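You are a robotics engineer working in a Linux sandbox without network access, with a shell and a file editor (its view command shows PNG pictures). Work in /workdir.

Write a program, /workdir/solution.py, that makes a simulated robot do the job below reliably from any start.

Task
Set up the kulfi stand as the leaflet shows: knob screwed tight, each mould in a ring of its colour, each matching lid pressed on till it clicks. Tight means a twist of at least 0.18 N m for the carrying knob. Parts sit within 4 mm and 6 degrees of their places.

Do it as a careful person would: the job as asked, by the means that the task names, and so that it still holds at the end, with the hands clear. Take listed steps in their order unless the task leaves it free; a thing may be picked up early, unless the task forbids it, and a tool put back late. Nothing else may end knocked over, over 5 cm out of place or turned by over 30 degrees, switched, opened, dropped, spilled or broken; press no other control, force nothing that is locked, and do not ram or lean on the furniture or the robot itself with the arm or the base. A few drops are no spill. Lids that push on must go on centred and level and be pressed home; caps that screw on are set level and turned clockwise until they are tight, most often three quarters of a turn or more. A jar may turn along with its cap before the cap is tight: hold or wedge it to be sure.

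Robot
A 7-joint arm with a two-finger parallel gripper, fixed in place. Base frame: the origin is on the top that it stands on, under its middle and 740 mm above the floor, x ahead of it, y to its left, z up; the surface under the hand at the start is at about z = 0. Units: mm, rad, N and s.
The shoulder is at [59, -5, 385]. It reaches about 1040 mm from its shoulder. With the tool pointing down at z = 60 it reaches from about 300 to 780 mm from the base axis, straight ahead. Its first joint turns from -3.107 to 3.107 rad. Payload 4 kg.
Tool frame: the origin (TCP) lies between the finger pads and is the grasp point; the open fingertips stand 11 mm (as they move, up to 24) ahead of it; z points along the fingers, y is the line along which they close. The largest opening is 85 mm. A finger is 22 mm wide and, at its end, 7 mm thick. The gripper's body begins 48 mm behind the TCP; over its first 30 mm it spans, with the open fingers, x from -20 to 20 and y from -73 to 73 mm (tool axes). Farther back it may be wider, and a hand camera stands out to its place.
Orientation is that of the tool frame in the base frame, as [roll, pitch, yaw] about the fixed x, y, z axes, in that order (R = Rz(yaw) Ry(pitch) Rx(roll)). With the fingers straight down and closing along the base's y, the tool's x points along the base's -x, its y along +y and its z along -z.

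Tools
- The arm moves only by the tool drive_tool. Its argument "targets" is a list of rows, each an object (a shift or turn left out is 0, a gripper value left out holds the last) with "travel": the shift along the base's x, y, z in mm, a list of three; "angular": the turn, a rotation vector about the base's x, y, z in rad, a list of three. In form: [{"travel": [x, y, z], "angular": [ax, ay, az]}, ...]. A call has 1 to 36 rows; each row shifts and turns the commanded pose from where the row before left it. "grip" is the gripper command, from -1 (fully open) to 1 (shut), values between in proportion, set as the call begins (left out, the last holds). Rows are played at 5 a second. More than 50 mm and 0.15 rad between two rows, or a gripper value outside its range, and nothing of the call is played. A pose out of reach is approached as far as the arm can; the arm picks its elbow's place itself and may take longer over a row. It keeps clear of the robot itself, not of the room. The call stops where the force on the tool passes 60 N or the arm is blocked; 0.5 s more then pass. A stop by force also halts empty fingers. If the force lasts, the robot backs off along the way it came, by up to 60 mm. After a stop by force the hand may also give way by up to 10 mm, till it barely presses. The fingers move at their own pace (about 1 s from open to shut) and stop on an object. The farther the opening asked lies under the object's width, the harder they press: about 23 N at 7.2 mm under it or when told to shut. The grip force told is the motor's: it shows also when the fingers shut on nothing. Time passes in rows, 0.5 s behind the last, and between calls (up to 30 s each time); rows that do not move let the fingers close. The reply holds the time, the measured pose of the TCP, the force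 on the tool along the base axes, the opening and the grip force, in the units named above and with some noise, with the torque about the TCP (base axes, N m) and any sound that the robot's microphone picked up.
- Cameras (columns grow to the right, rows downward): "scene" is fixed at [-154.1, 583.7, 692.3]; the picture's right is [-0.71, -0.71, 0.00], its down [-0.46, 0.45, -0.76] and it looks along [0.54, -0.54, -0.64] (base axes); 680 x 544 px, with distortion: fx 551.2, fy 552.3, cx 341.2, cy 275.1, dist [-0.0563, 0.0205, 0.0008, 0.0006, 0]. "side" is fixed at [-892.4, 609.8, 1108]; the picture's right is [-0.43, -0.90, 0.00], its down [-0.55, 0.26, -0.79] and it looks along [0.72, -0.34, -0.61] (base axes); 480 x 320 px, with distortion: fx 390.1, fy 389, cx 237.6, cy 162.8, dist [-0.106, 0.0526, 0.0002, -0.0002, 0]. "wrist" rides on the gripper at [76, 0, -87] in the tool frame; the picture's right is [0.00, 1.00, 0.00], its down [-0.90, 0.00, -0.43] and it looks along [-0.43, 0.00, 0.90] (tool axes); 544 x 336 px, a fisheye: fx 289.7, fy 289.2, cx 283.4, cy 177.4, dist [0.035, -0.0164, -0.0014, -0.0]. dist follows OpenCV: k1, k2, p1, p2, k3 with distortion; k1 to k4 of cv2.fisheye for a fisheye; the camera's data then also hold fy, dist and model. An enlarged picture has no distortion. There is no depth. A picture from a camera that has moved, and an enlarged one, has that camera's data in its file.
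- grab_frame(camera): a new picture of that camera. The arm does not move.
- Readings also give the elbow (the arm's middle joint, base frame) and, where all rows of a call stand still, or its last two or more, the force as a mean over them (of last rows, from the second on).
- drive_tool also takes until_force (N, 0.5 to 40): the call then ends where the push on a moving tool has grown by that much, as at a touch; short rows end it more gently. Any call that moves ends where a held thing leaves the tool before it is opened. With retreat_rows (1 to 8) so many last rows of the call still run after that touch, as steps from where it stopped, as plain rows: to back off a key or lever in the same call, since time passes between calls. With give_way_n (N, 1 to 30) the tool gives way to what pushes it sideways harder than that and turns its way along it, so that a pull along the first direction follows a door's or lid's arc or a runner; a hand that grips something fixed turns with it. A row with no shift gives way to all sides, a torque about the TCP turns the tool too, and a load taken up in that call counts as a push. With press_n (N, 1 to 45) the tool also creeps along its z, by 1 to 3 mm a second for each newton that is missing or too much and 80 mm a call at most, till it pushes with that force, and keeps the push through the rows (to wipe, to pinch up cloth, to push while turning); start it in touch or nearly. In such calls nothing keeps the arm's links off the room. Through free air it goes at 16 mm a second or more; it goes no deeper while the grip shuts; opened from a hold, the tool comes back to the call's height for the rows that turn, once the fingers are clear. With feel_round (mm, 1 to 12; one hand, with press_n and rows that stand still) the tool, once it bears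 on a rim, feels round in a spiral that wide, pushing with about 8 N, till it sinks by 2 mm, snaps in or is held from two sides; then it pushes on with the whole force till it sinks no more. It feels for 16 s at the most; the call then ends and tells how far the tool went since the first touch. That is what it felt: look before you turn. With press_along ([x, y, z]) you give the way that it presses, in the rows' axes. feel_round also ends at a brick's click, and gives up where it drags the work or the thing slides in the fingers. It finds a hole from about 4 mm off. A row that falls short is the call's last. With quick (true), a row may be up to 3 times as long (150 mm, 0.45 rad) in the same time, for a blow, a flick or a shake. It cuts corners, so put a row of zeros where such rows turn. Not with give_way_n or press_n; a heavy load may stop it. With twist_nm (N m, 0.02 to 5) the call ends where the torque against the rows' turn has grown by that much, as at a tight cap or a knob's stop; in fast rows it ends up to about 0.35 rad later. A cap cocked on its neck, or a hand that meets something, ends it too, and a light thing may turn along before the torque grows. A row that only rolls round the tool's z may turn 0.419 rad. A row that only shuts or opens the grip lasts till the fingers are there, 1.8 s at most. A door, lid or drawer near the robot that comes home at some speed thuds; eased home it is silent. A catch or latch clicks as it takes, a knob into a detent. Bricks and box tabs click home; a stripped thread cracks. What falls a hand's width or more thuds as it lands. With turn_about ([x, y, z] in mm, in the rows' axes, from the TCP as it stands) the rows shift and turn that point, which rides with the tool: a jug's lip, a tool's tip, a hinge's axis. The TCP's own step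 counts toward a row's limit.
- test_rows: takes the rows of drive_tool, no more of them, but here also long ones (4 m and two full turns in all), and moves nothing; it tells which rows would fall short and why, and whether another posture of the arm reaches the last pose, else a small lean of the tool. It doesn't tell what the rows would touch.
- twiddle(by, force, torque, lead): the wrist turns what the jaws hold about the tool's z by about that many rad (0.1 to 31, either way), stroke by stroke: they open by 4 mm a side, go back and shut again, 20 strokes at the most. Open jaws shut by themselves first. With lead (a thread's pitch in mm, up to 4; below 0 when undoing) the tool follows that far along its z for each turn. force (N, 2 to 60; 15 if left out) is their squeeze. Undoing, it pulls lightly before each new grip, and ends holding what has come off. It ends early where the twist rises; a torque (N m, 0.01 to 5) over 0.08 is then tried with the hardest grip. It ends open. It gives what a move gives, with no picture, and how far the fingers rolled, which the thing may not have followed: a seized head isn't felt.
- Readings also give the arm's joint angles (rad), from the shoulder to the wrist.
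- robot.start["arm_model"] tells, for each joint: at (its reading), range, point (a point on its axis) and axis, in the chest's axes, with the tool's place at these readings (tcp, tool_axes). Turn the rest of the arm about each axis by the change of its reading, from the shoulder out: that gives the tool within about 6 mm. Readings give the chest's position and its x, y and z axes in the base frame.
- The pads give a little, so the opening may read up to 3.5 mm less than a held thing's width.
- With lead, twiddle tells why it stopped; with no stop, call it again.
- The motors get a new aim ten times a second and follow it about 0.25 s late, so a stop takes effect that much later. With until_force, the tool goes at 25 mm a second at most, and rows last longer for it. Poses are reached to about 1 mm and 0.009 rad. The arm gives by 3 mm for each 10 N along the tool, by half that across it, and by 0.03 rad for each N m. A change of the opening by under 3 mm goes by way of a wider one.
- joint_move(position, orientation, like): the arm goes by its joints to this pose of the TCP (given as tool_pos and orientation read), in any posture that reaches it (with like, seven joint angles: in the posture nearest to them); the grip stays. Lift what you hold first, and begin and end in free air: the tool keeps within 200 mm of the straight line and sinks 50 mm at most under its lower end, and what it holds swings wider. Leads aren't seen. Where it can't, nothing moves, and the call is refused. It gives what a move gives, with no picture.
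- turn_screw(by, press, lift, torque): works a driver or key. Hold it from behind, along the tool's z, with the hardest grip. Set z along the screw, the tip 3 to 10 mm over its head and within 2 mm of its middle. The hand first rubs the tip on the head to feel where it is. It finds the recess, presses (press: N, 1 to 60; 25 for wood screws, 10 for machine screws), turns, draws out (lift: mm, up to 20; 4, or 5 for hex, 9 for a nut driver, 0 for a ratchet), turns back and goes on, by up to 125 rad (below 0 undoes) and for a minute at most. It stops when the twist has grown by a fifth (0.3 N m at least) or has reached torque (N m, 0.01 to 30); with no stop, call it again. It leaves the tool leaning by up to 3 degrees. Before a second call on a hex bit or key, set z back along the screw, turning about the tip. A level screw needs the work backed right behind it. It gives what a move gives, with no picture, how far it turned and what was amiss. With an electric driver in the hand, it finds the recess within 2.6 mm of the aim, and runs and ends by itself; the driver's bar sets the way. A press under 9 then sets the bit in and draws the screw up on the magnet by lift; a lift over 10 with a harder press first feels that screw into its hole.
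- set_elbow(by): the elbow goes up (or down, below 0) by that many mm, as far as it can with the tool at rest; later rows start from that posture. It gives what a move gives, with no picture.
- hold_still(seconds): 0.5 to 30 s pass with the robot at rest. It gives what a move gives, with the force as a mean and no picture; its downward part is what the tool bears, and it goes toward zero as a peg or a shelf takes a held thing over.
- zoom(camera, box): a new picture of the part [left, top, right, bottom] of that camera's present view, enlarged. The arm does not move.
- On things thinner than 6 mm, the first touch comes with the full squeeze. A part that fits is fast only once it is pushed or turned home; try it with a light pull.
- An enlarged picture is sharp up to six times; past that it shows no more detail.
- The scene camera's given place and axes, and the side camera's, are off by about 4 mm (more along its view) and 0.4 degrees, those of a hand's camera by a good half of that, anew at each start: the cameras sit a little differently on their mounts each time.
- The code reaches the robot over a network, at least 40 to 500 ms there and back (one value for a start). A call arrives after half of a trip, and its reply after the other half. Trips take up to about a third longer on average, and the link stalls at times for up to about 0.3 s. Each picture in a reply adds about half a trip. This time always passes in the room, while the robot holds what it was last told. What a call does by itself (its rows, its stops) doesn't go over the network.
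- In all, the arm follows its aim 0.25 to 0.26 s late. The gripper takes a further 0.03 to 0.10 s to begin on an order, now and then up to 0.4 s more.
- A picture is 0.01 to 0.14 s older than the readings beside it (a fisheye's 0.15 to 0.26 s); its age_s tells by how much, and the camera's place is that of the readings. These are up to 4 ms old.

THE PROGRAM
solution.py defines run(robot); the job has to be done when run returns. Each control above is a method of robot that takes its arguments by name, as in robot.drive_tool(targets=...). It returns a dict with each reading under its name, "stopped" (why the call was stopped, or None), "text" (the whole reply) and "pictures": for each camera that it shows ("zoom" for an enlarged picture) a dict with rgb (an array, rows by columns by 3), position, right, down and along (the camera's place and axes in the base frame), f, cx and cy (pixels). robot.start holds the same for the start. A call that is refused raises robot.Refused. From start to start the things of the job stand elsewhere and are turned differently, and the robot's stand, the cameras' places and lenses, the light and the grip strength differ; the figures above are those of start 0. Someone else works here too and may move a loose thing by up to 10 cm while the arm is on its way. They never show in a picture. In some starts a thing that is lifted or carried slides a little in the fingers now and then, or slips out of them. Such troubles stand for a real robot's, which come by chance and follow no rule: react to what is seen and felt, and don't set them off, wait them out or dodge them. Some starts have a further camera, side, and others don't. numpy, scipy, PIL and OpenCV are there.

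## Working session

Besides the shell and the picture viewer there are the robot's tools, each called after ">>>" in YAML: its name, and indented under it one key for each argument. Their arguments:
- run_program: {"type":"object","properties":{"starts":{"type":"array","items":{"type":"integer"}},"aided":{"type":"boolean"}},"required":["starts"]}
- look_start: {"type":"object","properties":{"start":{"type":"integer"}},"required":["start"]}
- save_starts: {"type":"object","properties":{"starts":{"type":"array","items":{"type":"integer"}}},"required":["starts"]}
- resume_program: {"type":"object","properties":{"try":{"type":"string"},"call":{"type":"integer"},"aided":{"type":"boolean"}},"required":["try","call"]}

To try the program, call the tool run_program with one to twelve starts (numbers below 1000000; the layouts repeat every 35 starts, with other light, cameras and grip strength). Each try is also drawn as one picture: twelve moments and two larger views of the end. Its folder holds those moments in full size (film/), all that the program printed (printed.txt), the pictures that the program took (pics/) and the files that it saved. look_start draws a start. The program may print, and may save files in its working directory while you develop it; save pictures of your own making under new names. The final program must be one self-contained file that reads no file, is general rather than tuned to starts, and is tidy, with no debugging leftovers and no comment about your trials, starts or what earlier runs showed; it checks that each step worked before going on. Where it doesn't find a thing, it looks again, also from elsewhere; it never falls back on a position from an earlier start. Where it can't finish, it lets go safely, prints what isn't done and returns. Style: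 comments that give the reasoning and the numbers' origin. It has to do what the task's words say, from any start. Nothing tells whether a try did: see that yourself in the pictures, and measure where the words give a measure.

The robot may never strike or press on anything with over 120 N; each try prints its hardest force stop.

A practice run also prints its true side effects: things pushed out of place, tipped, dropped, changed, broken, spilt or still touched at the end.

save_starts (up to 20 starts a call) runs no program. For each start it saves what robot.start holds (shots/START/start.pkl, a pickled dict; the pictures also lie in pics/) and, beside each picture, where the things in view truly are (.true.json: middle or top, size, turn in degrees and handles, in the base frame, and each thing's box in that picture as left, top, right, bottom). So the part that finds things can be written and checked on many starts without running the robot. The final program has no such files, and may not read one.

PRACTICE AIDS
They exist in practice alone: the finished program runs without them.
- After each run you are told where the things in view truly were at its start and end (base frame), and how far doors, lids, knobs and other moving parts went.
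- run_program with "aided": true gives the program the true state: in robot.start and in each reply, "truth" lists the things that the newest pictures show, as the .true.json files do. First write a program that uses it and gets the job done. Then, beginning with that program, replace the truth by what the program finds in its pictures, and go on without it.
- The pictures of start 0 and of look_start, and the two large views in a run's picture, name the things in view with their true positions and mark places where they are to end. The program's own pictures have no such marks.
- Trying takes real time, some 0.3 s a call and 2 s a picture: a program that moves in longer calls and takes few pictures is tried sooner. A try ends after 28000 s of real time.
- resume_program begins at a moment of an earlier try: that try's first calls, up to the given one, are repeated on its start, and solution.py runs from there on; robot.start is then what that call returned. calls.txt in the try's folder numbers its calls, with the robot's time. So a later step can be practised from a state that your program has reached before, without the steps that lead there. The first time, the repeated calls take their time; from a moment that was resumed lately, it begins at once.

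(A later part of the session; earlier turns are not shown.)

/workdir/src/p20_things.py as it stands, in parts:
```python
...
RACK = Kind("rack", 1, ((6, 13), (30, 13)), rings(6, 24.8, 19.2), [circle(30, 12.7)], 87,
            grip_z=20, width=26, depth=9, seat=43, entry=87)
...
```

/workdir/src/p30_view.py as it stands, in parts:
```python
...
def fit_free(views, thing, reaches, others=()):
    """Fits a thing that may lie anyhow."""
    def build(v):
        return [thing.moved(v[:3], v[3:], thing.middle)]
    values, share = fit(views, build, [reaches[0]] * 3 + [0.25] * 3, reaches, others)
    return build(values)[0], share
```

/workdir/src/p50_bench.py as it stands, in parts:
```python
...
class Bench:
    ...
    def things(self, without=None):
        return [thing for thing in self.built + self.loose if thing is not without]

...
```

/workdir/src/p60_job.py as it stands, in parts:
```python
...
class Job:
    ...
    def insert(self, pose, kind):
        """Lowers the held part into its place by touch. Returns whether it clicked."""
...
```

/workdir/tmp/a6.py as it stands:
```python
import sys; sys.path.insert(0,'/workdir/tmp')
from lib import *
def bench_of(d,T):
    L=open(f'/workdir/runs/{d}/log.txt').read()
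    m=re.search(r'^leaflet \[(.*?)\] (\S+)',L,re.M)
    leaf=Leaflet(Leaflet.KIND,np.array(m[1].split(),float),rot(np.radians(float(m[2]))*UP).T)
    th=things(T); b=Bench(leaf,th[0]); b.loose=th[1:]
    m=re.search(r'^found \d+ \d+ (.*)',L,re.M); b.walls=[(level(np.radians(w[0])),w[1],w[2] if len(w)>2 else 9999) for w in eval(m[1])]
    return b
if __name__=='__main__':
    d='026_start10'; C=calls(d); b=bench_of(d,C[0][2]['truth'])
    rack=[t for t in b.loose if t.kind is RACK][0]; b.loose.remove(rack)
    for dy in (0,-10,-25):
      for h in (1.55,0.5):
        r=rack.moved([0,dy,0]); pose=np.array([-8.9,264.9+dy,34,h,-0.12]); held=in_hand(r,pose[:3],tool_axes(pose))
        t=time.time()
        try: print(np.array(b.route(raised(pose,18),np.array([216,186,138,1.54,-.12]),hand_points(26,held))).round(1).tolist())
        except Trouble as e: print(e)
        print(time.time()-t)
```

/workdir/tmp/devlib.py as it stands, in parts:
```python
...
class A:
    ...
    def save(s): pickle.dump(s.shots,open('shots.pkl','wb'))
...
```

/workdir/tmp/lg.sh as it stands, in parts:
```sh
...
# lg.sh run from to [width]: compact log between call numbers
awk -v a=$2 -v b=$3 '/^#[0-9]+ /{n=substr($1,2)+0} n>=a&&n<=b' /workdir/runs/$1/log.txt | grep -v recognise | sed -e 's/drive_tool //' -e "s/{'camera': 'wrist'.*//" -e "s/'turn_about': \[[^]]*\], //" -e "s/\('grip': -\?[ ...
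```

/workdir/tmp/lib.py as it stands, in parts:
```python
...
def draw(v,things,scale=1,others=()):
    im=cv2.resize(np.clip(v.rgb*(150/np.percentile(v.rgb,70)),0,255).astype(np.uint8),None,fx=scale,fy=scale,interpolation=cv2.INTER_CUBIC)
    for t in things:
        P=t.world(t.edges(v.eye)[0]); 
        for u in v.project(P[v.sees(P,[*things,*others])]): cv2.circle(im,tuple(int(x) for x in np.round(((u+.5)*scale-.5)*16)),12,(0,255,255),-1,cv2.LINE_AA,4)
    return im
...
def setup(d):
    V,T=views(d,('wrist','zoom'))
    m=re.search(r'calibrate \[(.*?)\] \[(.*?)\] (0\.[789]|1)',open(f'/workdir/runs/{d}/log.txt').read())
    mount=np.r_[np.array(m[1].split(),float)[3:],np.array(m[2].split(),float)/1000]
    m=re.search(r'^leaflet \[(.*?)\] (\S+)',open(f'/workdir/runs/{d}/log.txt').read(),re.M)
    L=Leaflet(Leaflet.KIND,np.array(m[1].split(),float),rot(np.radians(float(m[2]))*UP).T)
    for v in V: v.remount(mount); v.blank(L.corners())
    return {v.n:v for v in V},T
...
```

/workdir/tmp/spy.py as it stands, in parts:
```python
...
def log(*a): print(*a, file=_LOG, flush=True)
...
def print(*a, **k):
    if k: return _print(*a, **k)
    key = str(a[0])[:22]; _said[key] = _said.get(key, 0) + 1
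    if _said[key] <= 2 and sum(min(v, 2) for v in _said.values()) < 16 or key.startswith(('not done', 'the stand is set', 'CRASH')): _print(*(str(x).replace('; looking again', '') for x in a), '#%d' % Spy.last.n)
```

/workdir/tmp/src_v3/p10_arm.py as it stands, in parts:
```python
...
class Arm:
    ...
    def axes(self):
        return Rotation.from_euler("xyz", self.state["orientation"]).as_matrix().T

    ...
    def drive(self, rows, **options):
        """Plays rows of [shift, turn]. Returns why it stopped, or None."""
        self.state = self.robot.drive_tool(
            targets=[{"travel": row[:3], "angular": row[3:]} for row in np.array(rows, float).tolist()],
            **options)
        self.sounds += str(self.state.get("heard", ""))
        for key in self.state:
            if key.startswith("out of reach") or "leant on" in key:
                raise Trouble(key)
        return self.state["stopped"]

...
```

```bash
cd /workdir && sed -n '845,1200p' runs/030_start28/log.txt | grep -v "recognise\|stained\|grab_frame\|zoom\|guesses\|{'n': 18\|'grip'.*'n': 1," | sed -e 's/drive_tool //' -e "s/{'camera': 'wrist'.*//" -e "s/'//g" -e "s/ q \[[^]]*\]//" -e "s/; the commanded pose is now the measured one//" -e "s/the force on the tool changed by as much as was asked.*/FORCE/" -e "s/array//g" -e "s/np.float64(\(0\.[0-9][0-9]\)[0-9]*)/\1/" -e "s/, foot_top_z.*//" -e "s/ Mz [^ ]* / /" | grep -v "^#.*{n: [0-9]*, d" | cut -c1-175 | head -75
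```

```text
#499 {until_force: 6, n: 5, d: [-0.6, 0.7, -80.1]} t 1115.8 [519.0, -82.9, 46.0] F [0.3, -0.2, 0.7] w 64.6  
#501 {until_force: 6, n: 1, d: [-0.3, -0.4, -19.1]} t 1118.7 [521.1, -81.6, 26.9] F [-0.8, -0.1, -0.2] w 64.6  
place None None merit -inf None
set down yellow lid 1.5707963267948966 [597.49 -54.11  23.  ] -5.659797458091777 [592.52 -43.09  38.9   -1.15   0.96]
#505 set_elbow {by: 300} t 1132.4 [595.3, -44.6, 58.0] F [0.2, -0.2, 0.0] w 45.5  {out of reach, approached as far as the arm can: row 1}
#506 {until_force: 3, n: 2, d: [0.0, 0.0, -40.0]} t 1134.8 [594.0, -44.5, 32.3] F [0.3, 1.1, -0.2] w 45.5 stopped in row 2: FORCE
#515 set_elbow {by: 300} t 1156.9 [599.6, -55.3, 240.5] F [0.0, 0.2, -0.1] w 85.4  {out of reach, approached as far as the arm can: row 1}
search yellow lid [599.03 -55.51  22.42] -> (([445.73, -99.83,  80.9 ]), ([ 0.01, -0.19,  0.98]), 0.48, ([58.7, 7.2, -3.1], {centre: [387.0, -107.0, 84.0], yaw: 130.0, tilt: 0
   close None
TROUBLE the yellow lid is not near [599. -56.]
#523 {until_force: 10, n: 1, d: [0.0, 0.0, 1.0]} t 1175.9 [444.2, -99.7, 202.8] F [-0.1, 0.3, 0.1] w 85.4  
search yellow lid [739.92  10.56   0.  ] -> (([472.44, -76.7 ,  69.09]), ([0.98, 0.19, 0.  ]), 0.50, ([5.4, -41.7, -14.9], {centre: [467.0, -35.0, 84.0], yaw: 130.0, tilt: 0
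#536 set_elbow {by: 300} t 1210.6 [473.0, -75.3, 195.0] F [0.6, -0.1, 0.4] w 85.4  {out of reach, approached as far as the arm can: row 1}
   close (([469.34, -78.12,  57.76]), ([-0.98,  0.18,  0.05]), 0.47, ([2.3, -43.1, -26.2], {centre: [467.0, -35.0, 84.0], yaw: 130.0, tilt: 0
TROUBLE the yellow lid is not near [740.  11.]
#538 {until_force: 10, n: 1, d: [0.0, 0.0, 1.0]} t 1213.4 [472.1, -76.1, 196.2] F [0.0, -0.3, -0.5] w 85.4  
search yellow lid [376.74 -92.62   0.  ] -> (([ 441.65, -119.3 ,   58.61]), ([-0.17,  0.99, -0.03]), 0.45, ([54.6, -12.3, -25.4], {centre: [387.0, -107.0, 84.0], yaw: 130.0, t
   close (([ 445.53, -115.47,   58.48]), ([-0.66,  0.71,  0.23]), 0.53, ([58.5, -8.5, -25.5], {centre: [387.0, -107.0, 84.0], yaw: 130.0, tilt: 0
TROUBLE the yellow lid is not near [377. -93.]
#552 {until_force: 10, n: 1, d: [0.0, 0.0, 1.0]} t 1246.0 [440.9, -119.5, 190.5] F [-0.1, 0.3, 0.6] w 85.4  
search yellow lid [ 627.12 -375.2     0.  ] -> (([417.81, -88.  ,  35.93]), ([0.6 , 0.76, 0.26]), 0.55, ([30.8, 19.0, -48.1], {centre: [387.0, -107.0, 84.0], yaw: 130.0, tilt:
   close (([418.89, -88.44,  49.91]), ([-1.  ,  0.06, -0.05]), 0.55, ([31.9, 18.6, -34.1], {centre: [387.0, -107.0, 84.0], yaw: 130.0, tilt: 0
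pick yellow lid [425.37 -88.8   50.23] merit -inf None
nudge yellow lid [418.89 -88.44  49.91] None
TROUBLE there is no room to grip the yellow lid
#567 {until_force: 10, n: 1, d: [0.0, 0.0, 1.8]} t 1284.2 [418.0, -88.2, 180.3] F [-0.7, -0.3, 0.0] w 64.1  
search yellow lid [425.37 -88.8   50.23] -> (([ 444.51, -115.93,   49.88]), ([-0.49,  0.87,  0.04]), 0.45, ([57.5, -8.9, -34.1], {centre: [387.0, -107.0, 84.0], yaw: 130.0, ti
   close (([ 440.86, -115.51,   62.33]), ([-0.18,  0.96,  0.21]), 0.52, ([53.9, -8.5, -21.7], {centre: [387.0, -107.0, 84.0], yaw: 130.0, tilt: 0
TROUBLE the yellow lid is not near [425. -89.]
#581 {until_force: 10, n: 1, d: [0.0, 0.0, 1.0]} t 1316.8 [443.9, -116.1, 185.8] F [-0.9, 0.8, -0.3] w 85.3  
#584 set_elbow {by: 300} t 1322.2 [377.1, -93.9, 259.9] F [-0.5, -0.2, 0.1] w 85.3  {out of reach, approached as far as the arm can: row 1}
search yellow lid [376.74 -92.62   0.  ] -> (([ 425.79, -109.09,   58.92]), ([ 0.83,  0.56, -0.07]), 0.44, ([38.8, -2.1, -25.1], {centre: [387.0, -107.0, 84.0], yaw: 130.0, ti
   close (([ 430.67, -112.61,   79.27]), ([-0.2 , -0.98,  0.08]), 0.55, ([43.7, -5.6, -4.7], {centre: [387.0, -107.0, 84.0], yaw: 130.0, tilt: 0
pick yellow lid [ 432.   -106.27   78.74] merit -inf None
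nudge yellow lid [ 430.67 -112.61   79.27] None
TROUBLE there is no room to grip the yellow lid
#597 {until_force: 10, n: 1, d: [0.0, 0.0, 1.0]} t 1355.9 [425.9, -109.2, 190.2] F [0.6, -1.2, 0.1] w 64.0  
search yellow lid [ 432.   -106.27   78.74] -> (([446.53, -98.55, 114.78]), ([ 0.62, -0.78, -0.06]), 0.47, ([59.5, 8.5, 30.8], {centre: [387.0, -107.0, 84.0], yaw: 130.0, tilt
   close (([447.36, -95.06, 113.76]), ([ 0.06, -1.  ,  0.03]), 0.50, ([60.4, 11.9, 29.8], {centre: [387.0, -107.0, 84.0], yaw: 130.0, tilt: 0
TROUBLE the yellow lid is not near [ 432. -106.]
#611 {until_force: 10, n: 1, d: [0.0, 0.0, 1.0]} t 1388.4 [446.5, -99.3, 219.2] F [0.0, 0.3, 0.8] w 85.1  
#614 set_elbow {by: 300} t 1394.1 [377.5, -92.5, 259.0] F [0.1, 0.5, 0.1] w 85.1  {out of reach, approached as far as the arm can: row 1}
search yellow lid [376.74 -92.62   0.  ] -> (([601.62, -93.37,  30.89]), ([ 0.05,  1.  , -0.04]), 0.46, ([-14.4, -0.4, 23.9], {centre: [616.0, -93.0, 7.0], yaw: 42.0, tilt: 18
   close (([616.73, -93.2 ,   6.41]), ([-0.16,  0.02, -0.99]), 0.77, ([0.7, -0.2, -0.6], {centre: [616.0, -93.0, 7.0], yaw: 42.0, tilt: 180
pick yellow lid [617.78 -93.33  16.41] merit -72.6 [609.53 -96.98  26.89  -2.65  -0.48]
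#628 {until_force: 6, n: 5, d: [-1.0, -0.6, -78.2]} t 1432.3 [610.3, -97.1, 47.2] F [0.0, -0.6, 0.0] w 64.0  
#629 {until_force: 6, n: 1, d: [-0.8, 0.1, -20.3]} t 1434.1 [607.9, -97.0, 25.9] F [-0.1, 0.5, 0.3] w 64.0  
place None None merit -inf None
set down yellow lid 1.5707963267948966 [ 533.53 -254.4    23.  ] -5.362166161799469 [ 539.78 -247.75   40.34   -2.33    0.96]
#633 set_elbow {by: 300} t 1445.8 [539.8, -246.9, 59.9] F [0.0, -0.3, -0.1] w 46.4  {out of reach, approached as far as the arm can: row 1}
#634 {until_force: 3, n: 2, d: [0.0, 0.0, -40.0]} t 1448.2 [539.5, -246.0, 34.7] F [-0.5, 0.4, 1.3] w 46.4 stopped in row 2: FORCE
#643 set_elbow {by: 300} t 1470.2 [532.9, -252.0, 239.3] F [0.0, -0.5, 0.8] w 85.3  {out of reach, approached as far as the arm can: row 1}
search yellow lid [ 533.28 -252.62   23.33] -> (([ 449.32, -130.48,  102.9 ]), ([-0.84, -0.52,  0.17]), 0.47, ([62.3, -23.5, 18.9], {centre: [387.0, -107.0, 84.0], yaw: 130.0,
   close (([ 448.54, -126.92,   97.44]), ([-0.54,  0.84,  0.12]), 0.37, ([61.5, -19.9, 13.4], {centre: [387.0, -107.0, 84.0], yaw: 130.0, tilt: 0
TROUBLE the yellow lid is not near [ 533. -253.]
#651 {until_force: 10, n: 1, d: [0.0, 0.0, 1.0]} t 1489.7 [448.9, -130.0, 213.3] F [-0.2, 0.6, -0.1] w 85.3  
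search yellow lid [ 627.12 -375.2     0.  ] -> (([ 509.85, -282.56,   23.76]), ([ 0.52,  0.84, -0.15]), 0.46, ([1.8, -4.6, 16.8], {centre: [508.0, -278.0, 7.0], yaw: 59.0, til
#664 set_elbow {by: 300} t 1521.8 [509.8, -282.9, 170.7] F [0.2, 0.6, 0.0] w 85.3  {out of reach, approached as far as the arm can: row 1}
   close (([ 508.76, -278.6 ,    6.43]), ([ 0.01, -0.01, -1.  ]), 0.82, ([0.8, -0.6, -0.6], {centre: [508.0, -278.0, 7.0], yaw: 59.0, tilt: 180
pick yellow lid [ 508.7  -278.53   13.31] merit -77.3 [ 500.75 -284.36   26.68   -2.52   -0.6 ]
#668 {until_force: 6, n: 5, d: [-1.2, 0.2, -83.2]} t 1533.6 [499.5, -285.4, 41.2] F [0.5, -0.2, 0.4] w 64.4  
#670 {until_force: 6, n: 1, d: [-0.2, -0.4, -14.6]} t 1536.3 [500.4, -284.2, 27.0] F [0.3, 0.7, -0.2] w 64.4  
place None None merit -inf None
set down yellow lid 1.5707963267948966 [ 427.6  -266.81   23.  ] -5.745896761714009 [ 438.33 -258.12   39.43   -2.46    0.97]
#674 set_elbow {by: 300} t 1549.2 [437.3, -257.7, 59.7] F [0.8, -0.1, 0.0] w 45.1  {out of reach, approached as far as the arm can: row 1}
#675 {until_force: 3, n: 2, d: [0.0, 0.0, -40.0]} t 1551.6 [437.3, -256.5, 33.3] F [-1.5, 0.4, 0.9] w 45.1 stopped in row 2: FORCE
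#684 set_elbow {by: 300} t 1573.3 [427.6, -265.4, 240.5] F [0.5, 0.2, 0.1] w 84.8  {out of reach, approached as far as the arm can: row 1}
search yellow lid [ 426.56 -265.23   22.92] -> (([ 420.81, -269.07,   20.17]), ([-0.78, -0.63,  0.01]), 0.64, ([-0.2, 0.9, -2.8], {centre: [421.0, -270.0, 23.0], yaw: 129.0, t
   close (([ 421.87, -269.98,   22.17]), ([-0.78, -0.63, -0.  ]), 0.85, ([0.9, 0.0, -0.8], {centre: [421.0, -270.0, 23.0], yaw: 129.0, tilt: 90
pick yellow lid [ 426.93 -265.89   23.02] merit -14.5 [ 413.81 -276.49   37.43   -2.46   -0.6 ]
#694 {until_force: 6, n: 5, d: [0.2, -0.4, -52.4]} t 1599.0 [413.5, -277.5, 72.9] F [0.0, 0.3, -0.6] w 63.9  
#695 {until_force: 6, n: 2, d: [0.3, 1.0, -35.5]} t 1601.3 [414.5, -276.2, 37.7] F [0.2, 0.6, 0.2] w 63.9  
place None None merit -inf None
set down yellow lid 1.5707963267948966 [ 426.93 -265.89   23.  ] 12.552041504441204 [ 414.49 -275.99   44.11   -2.46   -0.6 ]
#699 {until_force: 3, n: 2, d: [0.0, 0.0, -40.0]} t 1612.9 [415.3, -276.7, 38.1] F [-1.2, -0.2, 0.9] w 45.4 stopped in row 2: FORCE
```

```bash
cd /workdir && grep -h "   close " runs/02[4-9]_*/log.txt runs/03*/log.txt | sed -e "s/array//g" -e "s/np.float64(\(0\.[0-9][0-9]\)[0-9]*)/\1/" -e "s/{'centre.*'tilt'/tilt/" -e "s/, 'foot_top_z.*//" | awk '{$1=$1};1' | cut -c1-130 | head -50; python3 - <<'E'
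import re,glob,numpy as np,collections
S=collections.defaultdict(list)
for f in glob.glob('/workdir/runs/029*/log.txt')+glob.glob('/workdir/runs/030*/log.txt'):
    for m in re.finditer(r'fitted \w* ?(\w+) \[(.*?)\] \[(.*?)\] (\S+) err.*\n   done',open(f).read()): S[m[1]].append(float(m[4]))
for k,v in S.items(): print(k,len(v),np.percentile(v,[0,1,2,5,10,25,50,90]).round(2))
E
grep -B3 -A3 "not to be seen in its place" runs/030_start25/log.txt | cut -c1-200;  grep -B12 -A3 "no clear way" runs/030_start29/log.txt | grep -v recognise | cut -c1-200
```

```text
close (([383.33, 4.14, 57.06]), ([0.87, 0.43, 0.24]), 0.46, ([-20.7, -7.9, 7.1], tilt: 11
close (([431.04, 39.79, 94.72]), ([-0.6 , -0.75, -0.28]), 0.44, ([13.0, -32.2, 47.7], tilt: 0
close (([396.43, 32.53, 129.23]), ([-0.16, -0.03, -0.99]), 0.47, ([-7.6, 20.5, 79.2], tilt: 11
close (([417.39, 7.54, 94.6 ]), ([-0.14, 0.04, -0.99]), 0.45, ([13.4, -4.5, 44.6], tilt: 11
close (([383.59, 4.22, 54.66]), ([0.86, 0.42, 0.29]), 0.43, ([-20.4, -7.8, 4.7], tilt: 11
close (([418.37, 32.6 , 32.92]), ([-0.44, -0.9 , 0.04]), 0.48, ([14.4, 20.6, -17.1], tilt: 11
close (([261.43, -55.44, 84.94]), ([-0.01, 0.01, 1. ]), 0.94, ([0.4, 0.6, -0.1], tilt: 0
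close (([261.37, -55.18, 84.77]), ([0.01, 0.01, 1. ]), 0.91, ([0.4, 0.8, -0.2], tilt: 0
close (([261.57, -55.31, 84.7 ]), ([-0. , 0.01, 1. ]), 0.94, ([0.6, 0.7, -0.3], tilt: 0
close (([261.41, -55.26, 84.69]), ([-0. , 0.02, 1. ]), 0.92, ([0.4, 0.7, -0.3], tilt: 0
close (([261.33, -55.18, 84.7 ]), ([-0. , 0.02, 1. ]), 0.93, ([0.3, 0.8, -0.3], tilt: 0
close (([261.35, -55.4 , 84.18]), ([-0.01, -0.01, 1. ]), 0.92, ([0.3, 0.6, -0.8], tilt: 0
close (([261.5 , -55.28, 84.47]), ([-0. , 0.02, 1. ]), 0.93, ([0.5, 0.7, -0.5], tilt: 0
close (([261.55, -55.28, 84.57]), ([0. , 0.02, 1. ]), 0.93, ([0.5, 0.7, -0.4], tilt: 0
close (([261.39, -55.31, 84.66]), ([-0.01, 0.02, 1. ]), 0.90, ([0.4, 0.7, -0.3], tilt: 0
close (([261.49, -55.25, 84.73]), ([-0. , 0.01, 1. ]), 0.93, ([0.5, 0.7, -0.3], tilt: 0
close (([261.33, -55.42, 84.63]), ([-0.01, 0. , 1. ]), 0.95, ([0.3, 0.6, -0.4], tilt: 0
close (([261.5 , -55.31, 84.52]), ([-0. , 0.01, 1. ]), 0.95, ([0.5, 0.7, -0.5], tilt: 0
close (([ 276.59, -274.32, 18.48]), ([-0.01, 0.01, 1. ]), 0.75, ([-0.4, 0.7, 0.5], tilt: 0
close (([420.61, 215.95, 16.48]), ([0.87, 0.49, 0.09]), 0.69, ([0.6, 1.0, -0.5], tilt: 85
close (([ 449.62, -237.79, 17.11]), ([-0.99, -0.12, 0.09]), 0.69, ([0.6, 1.2, 0.1], tilt: 85
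close (([463.55, -84.15, 46.64]), ([ 0.01, -0.01, 1. ]), 0.79, ([-0.5, -0.2, -0.4], tilt: 0
close (([ 737.04, -338.27, 40.24]), ([-0.01, -0. , 1. ]), 0.75, ([-1.0, 0.7, 0.2], tilt: 0
close (([ 736.93, -338.2 , 40.61]), ([-0., -0., 1.]), 0.85, ([-1.1, 0.8, 0.6], tilt: 0
close (([ 736.69, -338.14, 40.37]), ([-0., -0., 1.]), 0.79, ([-1.3, 0.9, 0.4], tilt: 0
close (([ 736.84, -338.31, 40.56]), ([0., 0., 1.]), 0.78, ([-1.2, 0.7, 0.6], tilt: 0
close (([ 736.93, -338.41, 40.09]), ([-0., -0., 1.]), 0.86, ([-1.1, 0.6, 0.1], tilt: 0
close (([ 736.68, -338.21, 40.26]), ([ 0.01, -0. , 1. ]), 0.87, ([-1.3, 0.8, 0.3], tilt: 0
close (([ 736.67, -338.38, 40.52]), ([ 0., -0., 1.]), 0.86, ([-1.3, 0.6, 0.5], tilt: 0
close (([ 736.93, -338.36, 40.46]), ([-0., -0., 1.]), 0.81, ([-1.1, 0.6, 0.5], tilt: 0
close (([ 736.9 , -338.58, 40.07]), ([0., 0., 1.]), 0.85, ([-1.1, 0.4, 0.1], tilt: 0
close (([ 736.86, -338.46, 40.27]), ([-0., -0., 1.]), 0.78, ([-1.1, 0.5, 0.3], tilt: 0
close (([ 647.35, -368.34, 40.81]), ([-0.01, -0. , 1. ]), 0.80, ([-0.7, 0.7, 0.8], tilt: 0
close (([ 647.45, -368.39, 40.68]), ([-0., 0., 1.]), 0.76, ([-0.5, 0.6, 0.7], tilt: 0
close (([ 647.22, -368.23, 40.62]), ([-0., 0., 1.]), 0.86, ([-0.8, 0.8, 0.6], tilt: 0
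close (([ 647.42, -368.28, 40.61]), ([-0., 0., 1.]), 0.81, ([-0.6, 0.7, 0.6], tilt: 0
close (([ 647.37, -368.33, 40.35]), ([-0., 0., 1.]), 0.89, ([-0.6, 0.7, 0.4], tilt: 0
close (([ 647.24, -368.35, 41.01]), ([-0., 0., 1.]), 0.88, ([-0.8, 0.6, 1.0], tilt: 0
close (([ 647.34, -368.21, 41.05]), ([-0., -0., 1.]), 0.89, ([-0.7, 0.8, 1.0], tilt: 0
close (([ 647.36, -368.27, 40.98]), ([-0.01, 0. , 1. ]), 0.78, ([-0.6, 0.7, 1.0], tilt: 0
close (([ 647.29, -368.2 , 41.02]), ([-0., 0., 1.]), 0.90, ([-0.7, 0.8, 1.0], tilt: 0
close (([ 647.48, -368.31, 40.36]), ([-0.01, -0. , 1. ]), 0.79, ([-0.5, 0.7, 0.4], tilt: 0
close (([789.97, 97.65, 20.16]), ([-0.01, -0.01, 1. ]), 0.84, ([-1.0, -0.3, 2.2], tilt: 0
close (([789.89, 97.3 , 19.47]), ([0.02, 0.03, 1. ]), 0.84, ([-1.1, -0.7, 1.5], tilt: 0
close (([790.39, 98.01, 18.34]), ([-0.01, -0. , 1. ]), 0.72, ([-0.6, 0.0, 0.3], tilt: 0
close (([790.02, 97.79, 19.31]), ([-0.01, -0.01, 1. ]), 0.83, ([-1.0, -0.2, 1.3], tilt: 0
close (([790.13, 97.97, 18.88]), ([-0., -0., 1.]), 0.78, ([-0.9, -0.0, 0.9], tilt: 0
close (([790.25, 97.87, 18.68]), ([-0.01, -0. , 1. ]), 0.89, ([-0.8, -0.1, 0.7], tilt: 0
close (([790.41, 97.66, 19.42]), ([-0.02, -0. , 1. ]), 0.71, ([-0.6, -0.3, 1.4], tilt: 0
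close (([789.53, 97.05, 20.29]), ([0.03, 0.05, 1. ]), 0.84, ([-1.5, -1.0, 2.3], tilt: 0
spacer 19 [0.87 0.87 0.87 0.88 0.88 0.9  0.93 0.99]
k 19 [0.77 0.78 0.78 0.81 0.82 0.84 0.85 0.89]
mould 116 [0.55 0.56 0.57 0.6  0.65 0.75 0.82 0.88]
lid 114 [0.58 0.6  0.64 0.71 0.76 0.82 0.87 0.93]
   stand [422.32 -81.03   0.  ] 14.1 0.57 truth [0.3, 1.0, -0.5, 0.1]
   fitted yellow mould [-0.25 -0.33 -4.13] [-0.  0.] 0.74 err [0.1, 0.4, -4.1]
   done yellow mould clicked False truth ([0.4, 0.4, 0.0], {'centre': [439.0, -22.0, 47.0], 'yaw': -147.0, 'tilt': 0, 'foot_top_z': [7.0, 87.0]})
TROUBLE the yellow mould is not to be seen in its place
#285 drive_tool {'until_force': 10, 'n': 1, 'd': [0.0, 0.0, 18.6]} t 517.3 [443.5, -21.0, 179.9] F [-0.2, 0.5, 0.5] Mz -0.01 w 48.1 q [ 0.2  0.5  0.3  2.  -0.3  0.6 -0.9]  
#286 drive_tool {'grip': -1.0, 'n': 1, 'd': [0.0, 0.0, 0.0]} t 518.8 [443.6, -21.1, 179.9] F [-0.5, -0.4, -0.9] Mz 0.0 w 84.9 q [ 0.2  0.5  0.3  2.  -0.3  0.6 -0.9]  
#287 drive_tool {'n': 9, 'd': [-4.3, -0.3, 80.1]} t 521.3 [437.0, -22.2, 260.9] F [-0.8, 0.1, -0.8] Mz -0.03 w 84.9 q [ 0.4  0.4  0.6  2.  -0.3  0.9 -1.6]  
#337 drive_tool {'grip': -0.5058823529411764, 'n': 1, 'd': [0.0, 0.0, 0.0]} t 654.7 [357.3, -13.8, 164.1] F [0.3, -0.4, -0.1] Mz 0.03 w 63.8 q [-0.2  0.5 -0.2  2.3  0.3  0.4  0.5]  
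pick yellow lid [ 498.3  -274.63    0.  ] merit 12.4 [ 501.34 -271.8    26.26    0.75   -0.24]
#338 drive_tool {'n': 10, 'd': [144.0, -258.0, -39.1]} t 657.9 [500.0, -272.4, 124.4] F [-0.1, -0.1, 0.6] Mz 0.01 w 63.8 q [-0.5  0.9 -0.1  1.5  0.4  0.9  0.9]  
#339 grab_frame {'camera': 'wrist'} 
   seen yellow lid [ 499.36 -276.17    0.  ] shift 1.9 err [0.4, -0.2, -0.5]
#340 drive_tool {'until_force': 6, 'n': 5, 'd': [2.4, -0.9, -83.1]} t 662.8 [504.0, -274.0, 41.4] F [-0.8, 0.1, 0.2] Mz 0.0 w 63.8 q [-0.5  1.  -0.1  1.5  0.4  0.8  0.9]  
#341 drive_tool {'n': 1, 'd': [-1.1, 0.5, -0.1]} t 663.8 [502.2, -273.2, 40.8] F [-0.7, 0.1, 0.2] Mz 0.02 w 63.8 q [-0.5  1.  -0.1  1.5  0.4  0.8  0.9]  
#342 drive_tool {'until_force': 6, 'n': 1, 'd': [0.2, -0.1, -14.5]} t 665.1 [502.0, -272.7, 26.8] F [-0.4, 0.5, -0.4] Mz 0.02 w 63.8 q [-0.5  1.1 -0.   1.5  0.4  0.7  0.9]  
#343 drive_tool {'grip': 1.0, 'n': 1, 'd': [0.0, 0.0, 0.0]} t 667.1 [502.0, -272.3, 27.2] F [-0.4, -0.2, 0.1] Mz -0.02 w 46.0 q [-0.5  1.1 -0.   1.5  0.4  0.7  0.9]  
#344 drive_tool {'n': 3, 'd': [0.0, 0.0, 18.0]} t 668.5 [501.3, -272.9, 45.3] F [1.0, 0.2, 0.0] Mz 0.03 w 46.0 q [-0.5  1.  -0.1  1.5  0.4  0.8  0.9]  
place yellow lid [235.5  -52.53  77.  ] merit 6.1 [239.76 -50.91 104.2    0.36  -0.24]
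TROUBLE there is no clear way
#345 drive_tool {'until_force': 10, 'n': 4, 'd': [0.0, 0.0, 100.0]} t 673.5 [502.6, -273.2, 144.8] F [-0.7, 0.9, 0.0] Mz -0.04 w 46.0 q [-0.5  0.9 -0.1  1.5  0.4  0.9  0.9]  
place yellow lid [235.5  -52.53  77.  ] merit 4.6 [239.66 -54.4  104.2   -0.42  -0.24]
#346 drive_tool {'n': 12, 'd': [-285.8, 229.0, 28.4]} t 676.7 [216.9, -44.1, 175.6] F [-0.3, -0.4, -0.6] Mz 0.03 w 46.0 q [-0.3  0.4  0.1  2.5 -0.1  0.5 -0. ]  
```

```bash
cd /workdir && cat > tmp/a18.py <<'E'
import sys,os; sys.path.insert(0,'/workdir/tmp')
from a6 import *
from PIL import Image
d='030_start28'; V,T=setup(d); ims=[]
for n in (83,103,106):
    v=V[n]; t=[t for t in v.truth if t['name']=='ring rack'][0]; print({k:t[k] for k in ('centre','yaw','tilt')})
    rk=[t for t in things(v.truth) if t.kind is RACK][0]
    f,s=fit_free([v],rk,(6,3,1.5,1,.7)); print(s,(f.at-v.hand[0])@v.hand[1].T,f.axes@v.hand[1].T, f.at-rk.at)
    ims.append(draw(v,[f]))
Image.fromarray(np.hstack([cv2.resize(i,(520,520)) for i in ims])).save('tmp/v.png')
E
python3 tmp/a18.py; grep "held rack" runs/030_start28/log.txt
```

```text
{'centre': [403.0, -46.0, 119.0], 'yaw': -40.0, 'tilt': 0}
0.775623268698061 [-1.33  0.35 37.55] [[ 0.7  -0.71  0.  ]
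 [-0.71 -0.7  -0.  ]
 [ 0.    0.   -1.  ]] [ 0.56  0.82 -2.05]
{'centre': [408.0, -49.0, 119.0], 'yaw': 131.0, 'tilt': 0}
0.7988165680473372 [-0.11  0.15 35.63] [[ 0.84 -0.54 -0.01]
 [-0.54 -0.84 -0.  ]
 [-0.    0.01 -1.  ]] [ 0.16 -0.43 -1.33]
{'centre': [403.0, -45.0, 119.0], 'yaw': -108.0, 'tilt': 0}
0.844776119402985 [-0.63 -0.46 36.13] [[ 0.84 -0.54 -0.01]
 [-0.54 -0.84 -0.  ]
 [-0.01  0.01 -1.  ]] [ 1.07 -0.17 -2.03]
   held rack moved [-1.21 -0.42 -0.24] axis [0.16 0.02 0.01] 0.41 err [1.2, -2.4, -0.0, -4.0]
   held rack moved [-1.14 -0.3  -0.22] axis [0.15 0.   0.01] 0.38 err [3.1, -0.7, -0.3, -2.4]
   held rack moved [-4.63 -0.22 -0.28] axis [ 0.16 -0.04  0.01] 0.37 err [-1.3, -0.3, -0.3, 5.7]
   held rack moved [-0.69 -0.63  3.21] axis [0.08 0.01 0.  ] 0.39 err [-0.8, 1.2, -3.2, 2.6]
   held rack moved [ 0.12  1.08 -0.07] axis [0.1  0.01 0.  ] 0.41 err [-2.5, -0.9, -0.1, 3.0]
   held rack moved [ 0.14  1.21 -0.06] axis [0.09 0.01 0.  ] 0.38 err [-2.4, 0.0, 0.3, 3.6]
   held rack moved [-0.17  0.71  0.12] axis [0.02 0.01 0.  ] 0.72 err [1.0, -0.7, -0.2, 0.2]
```

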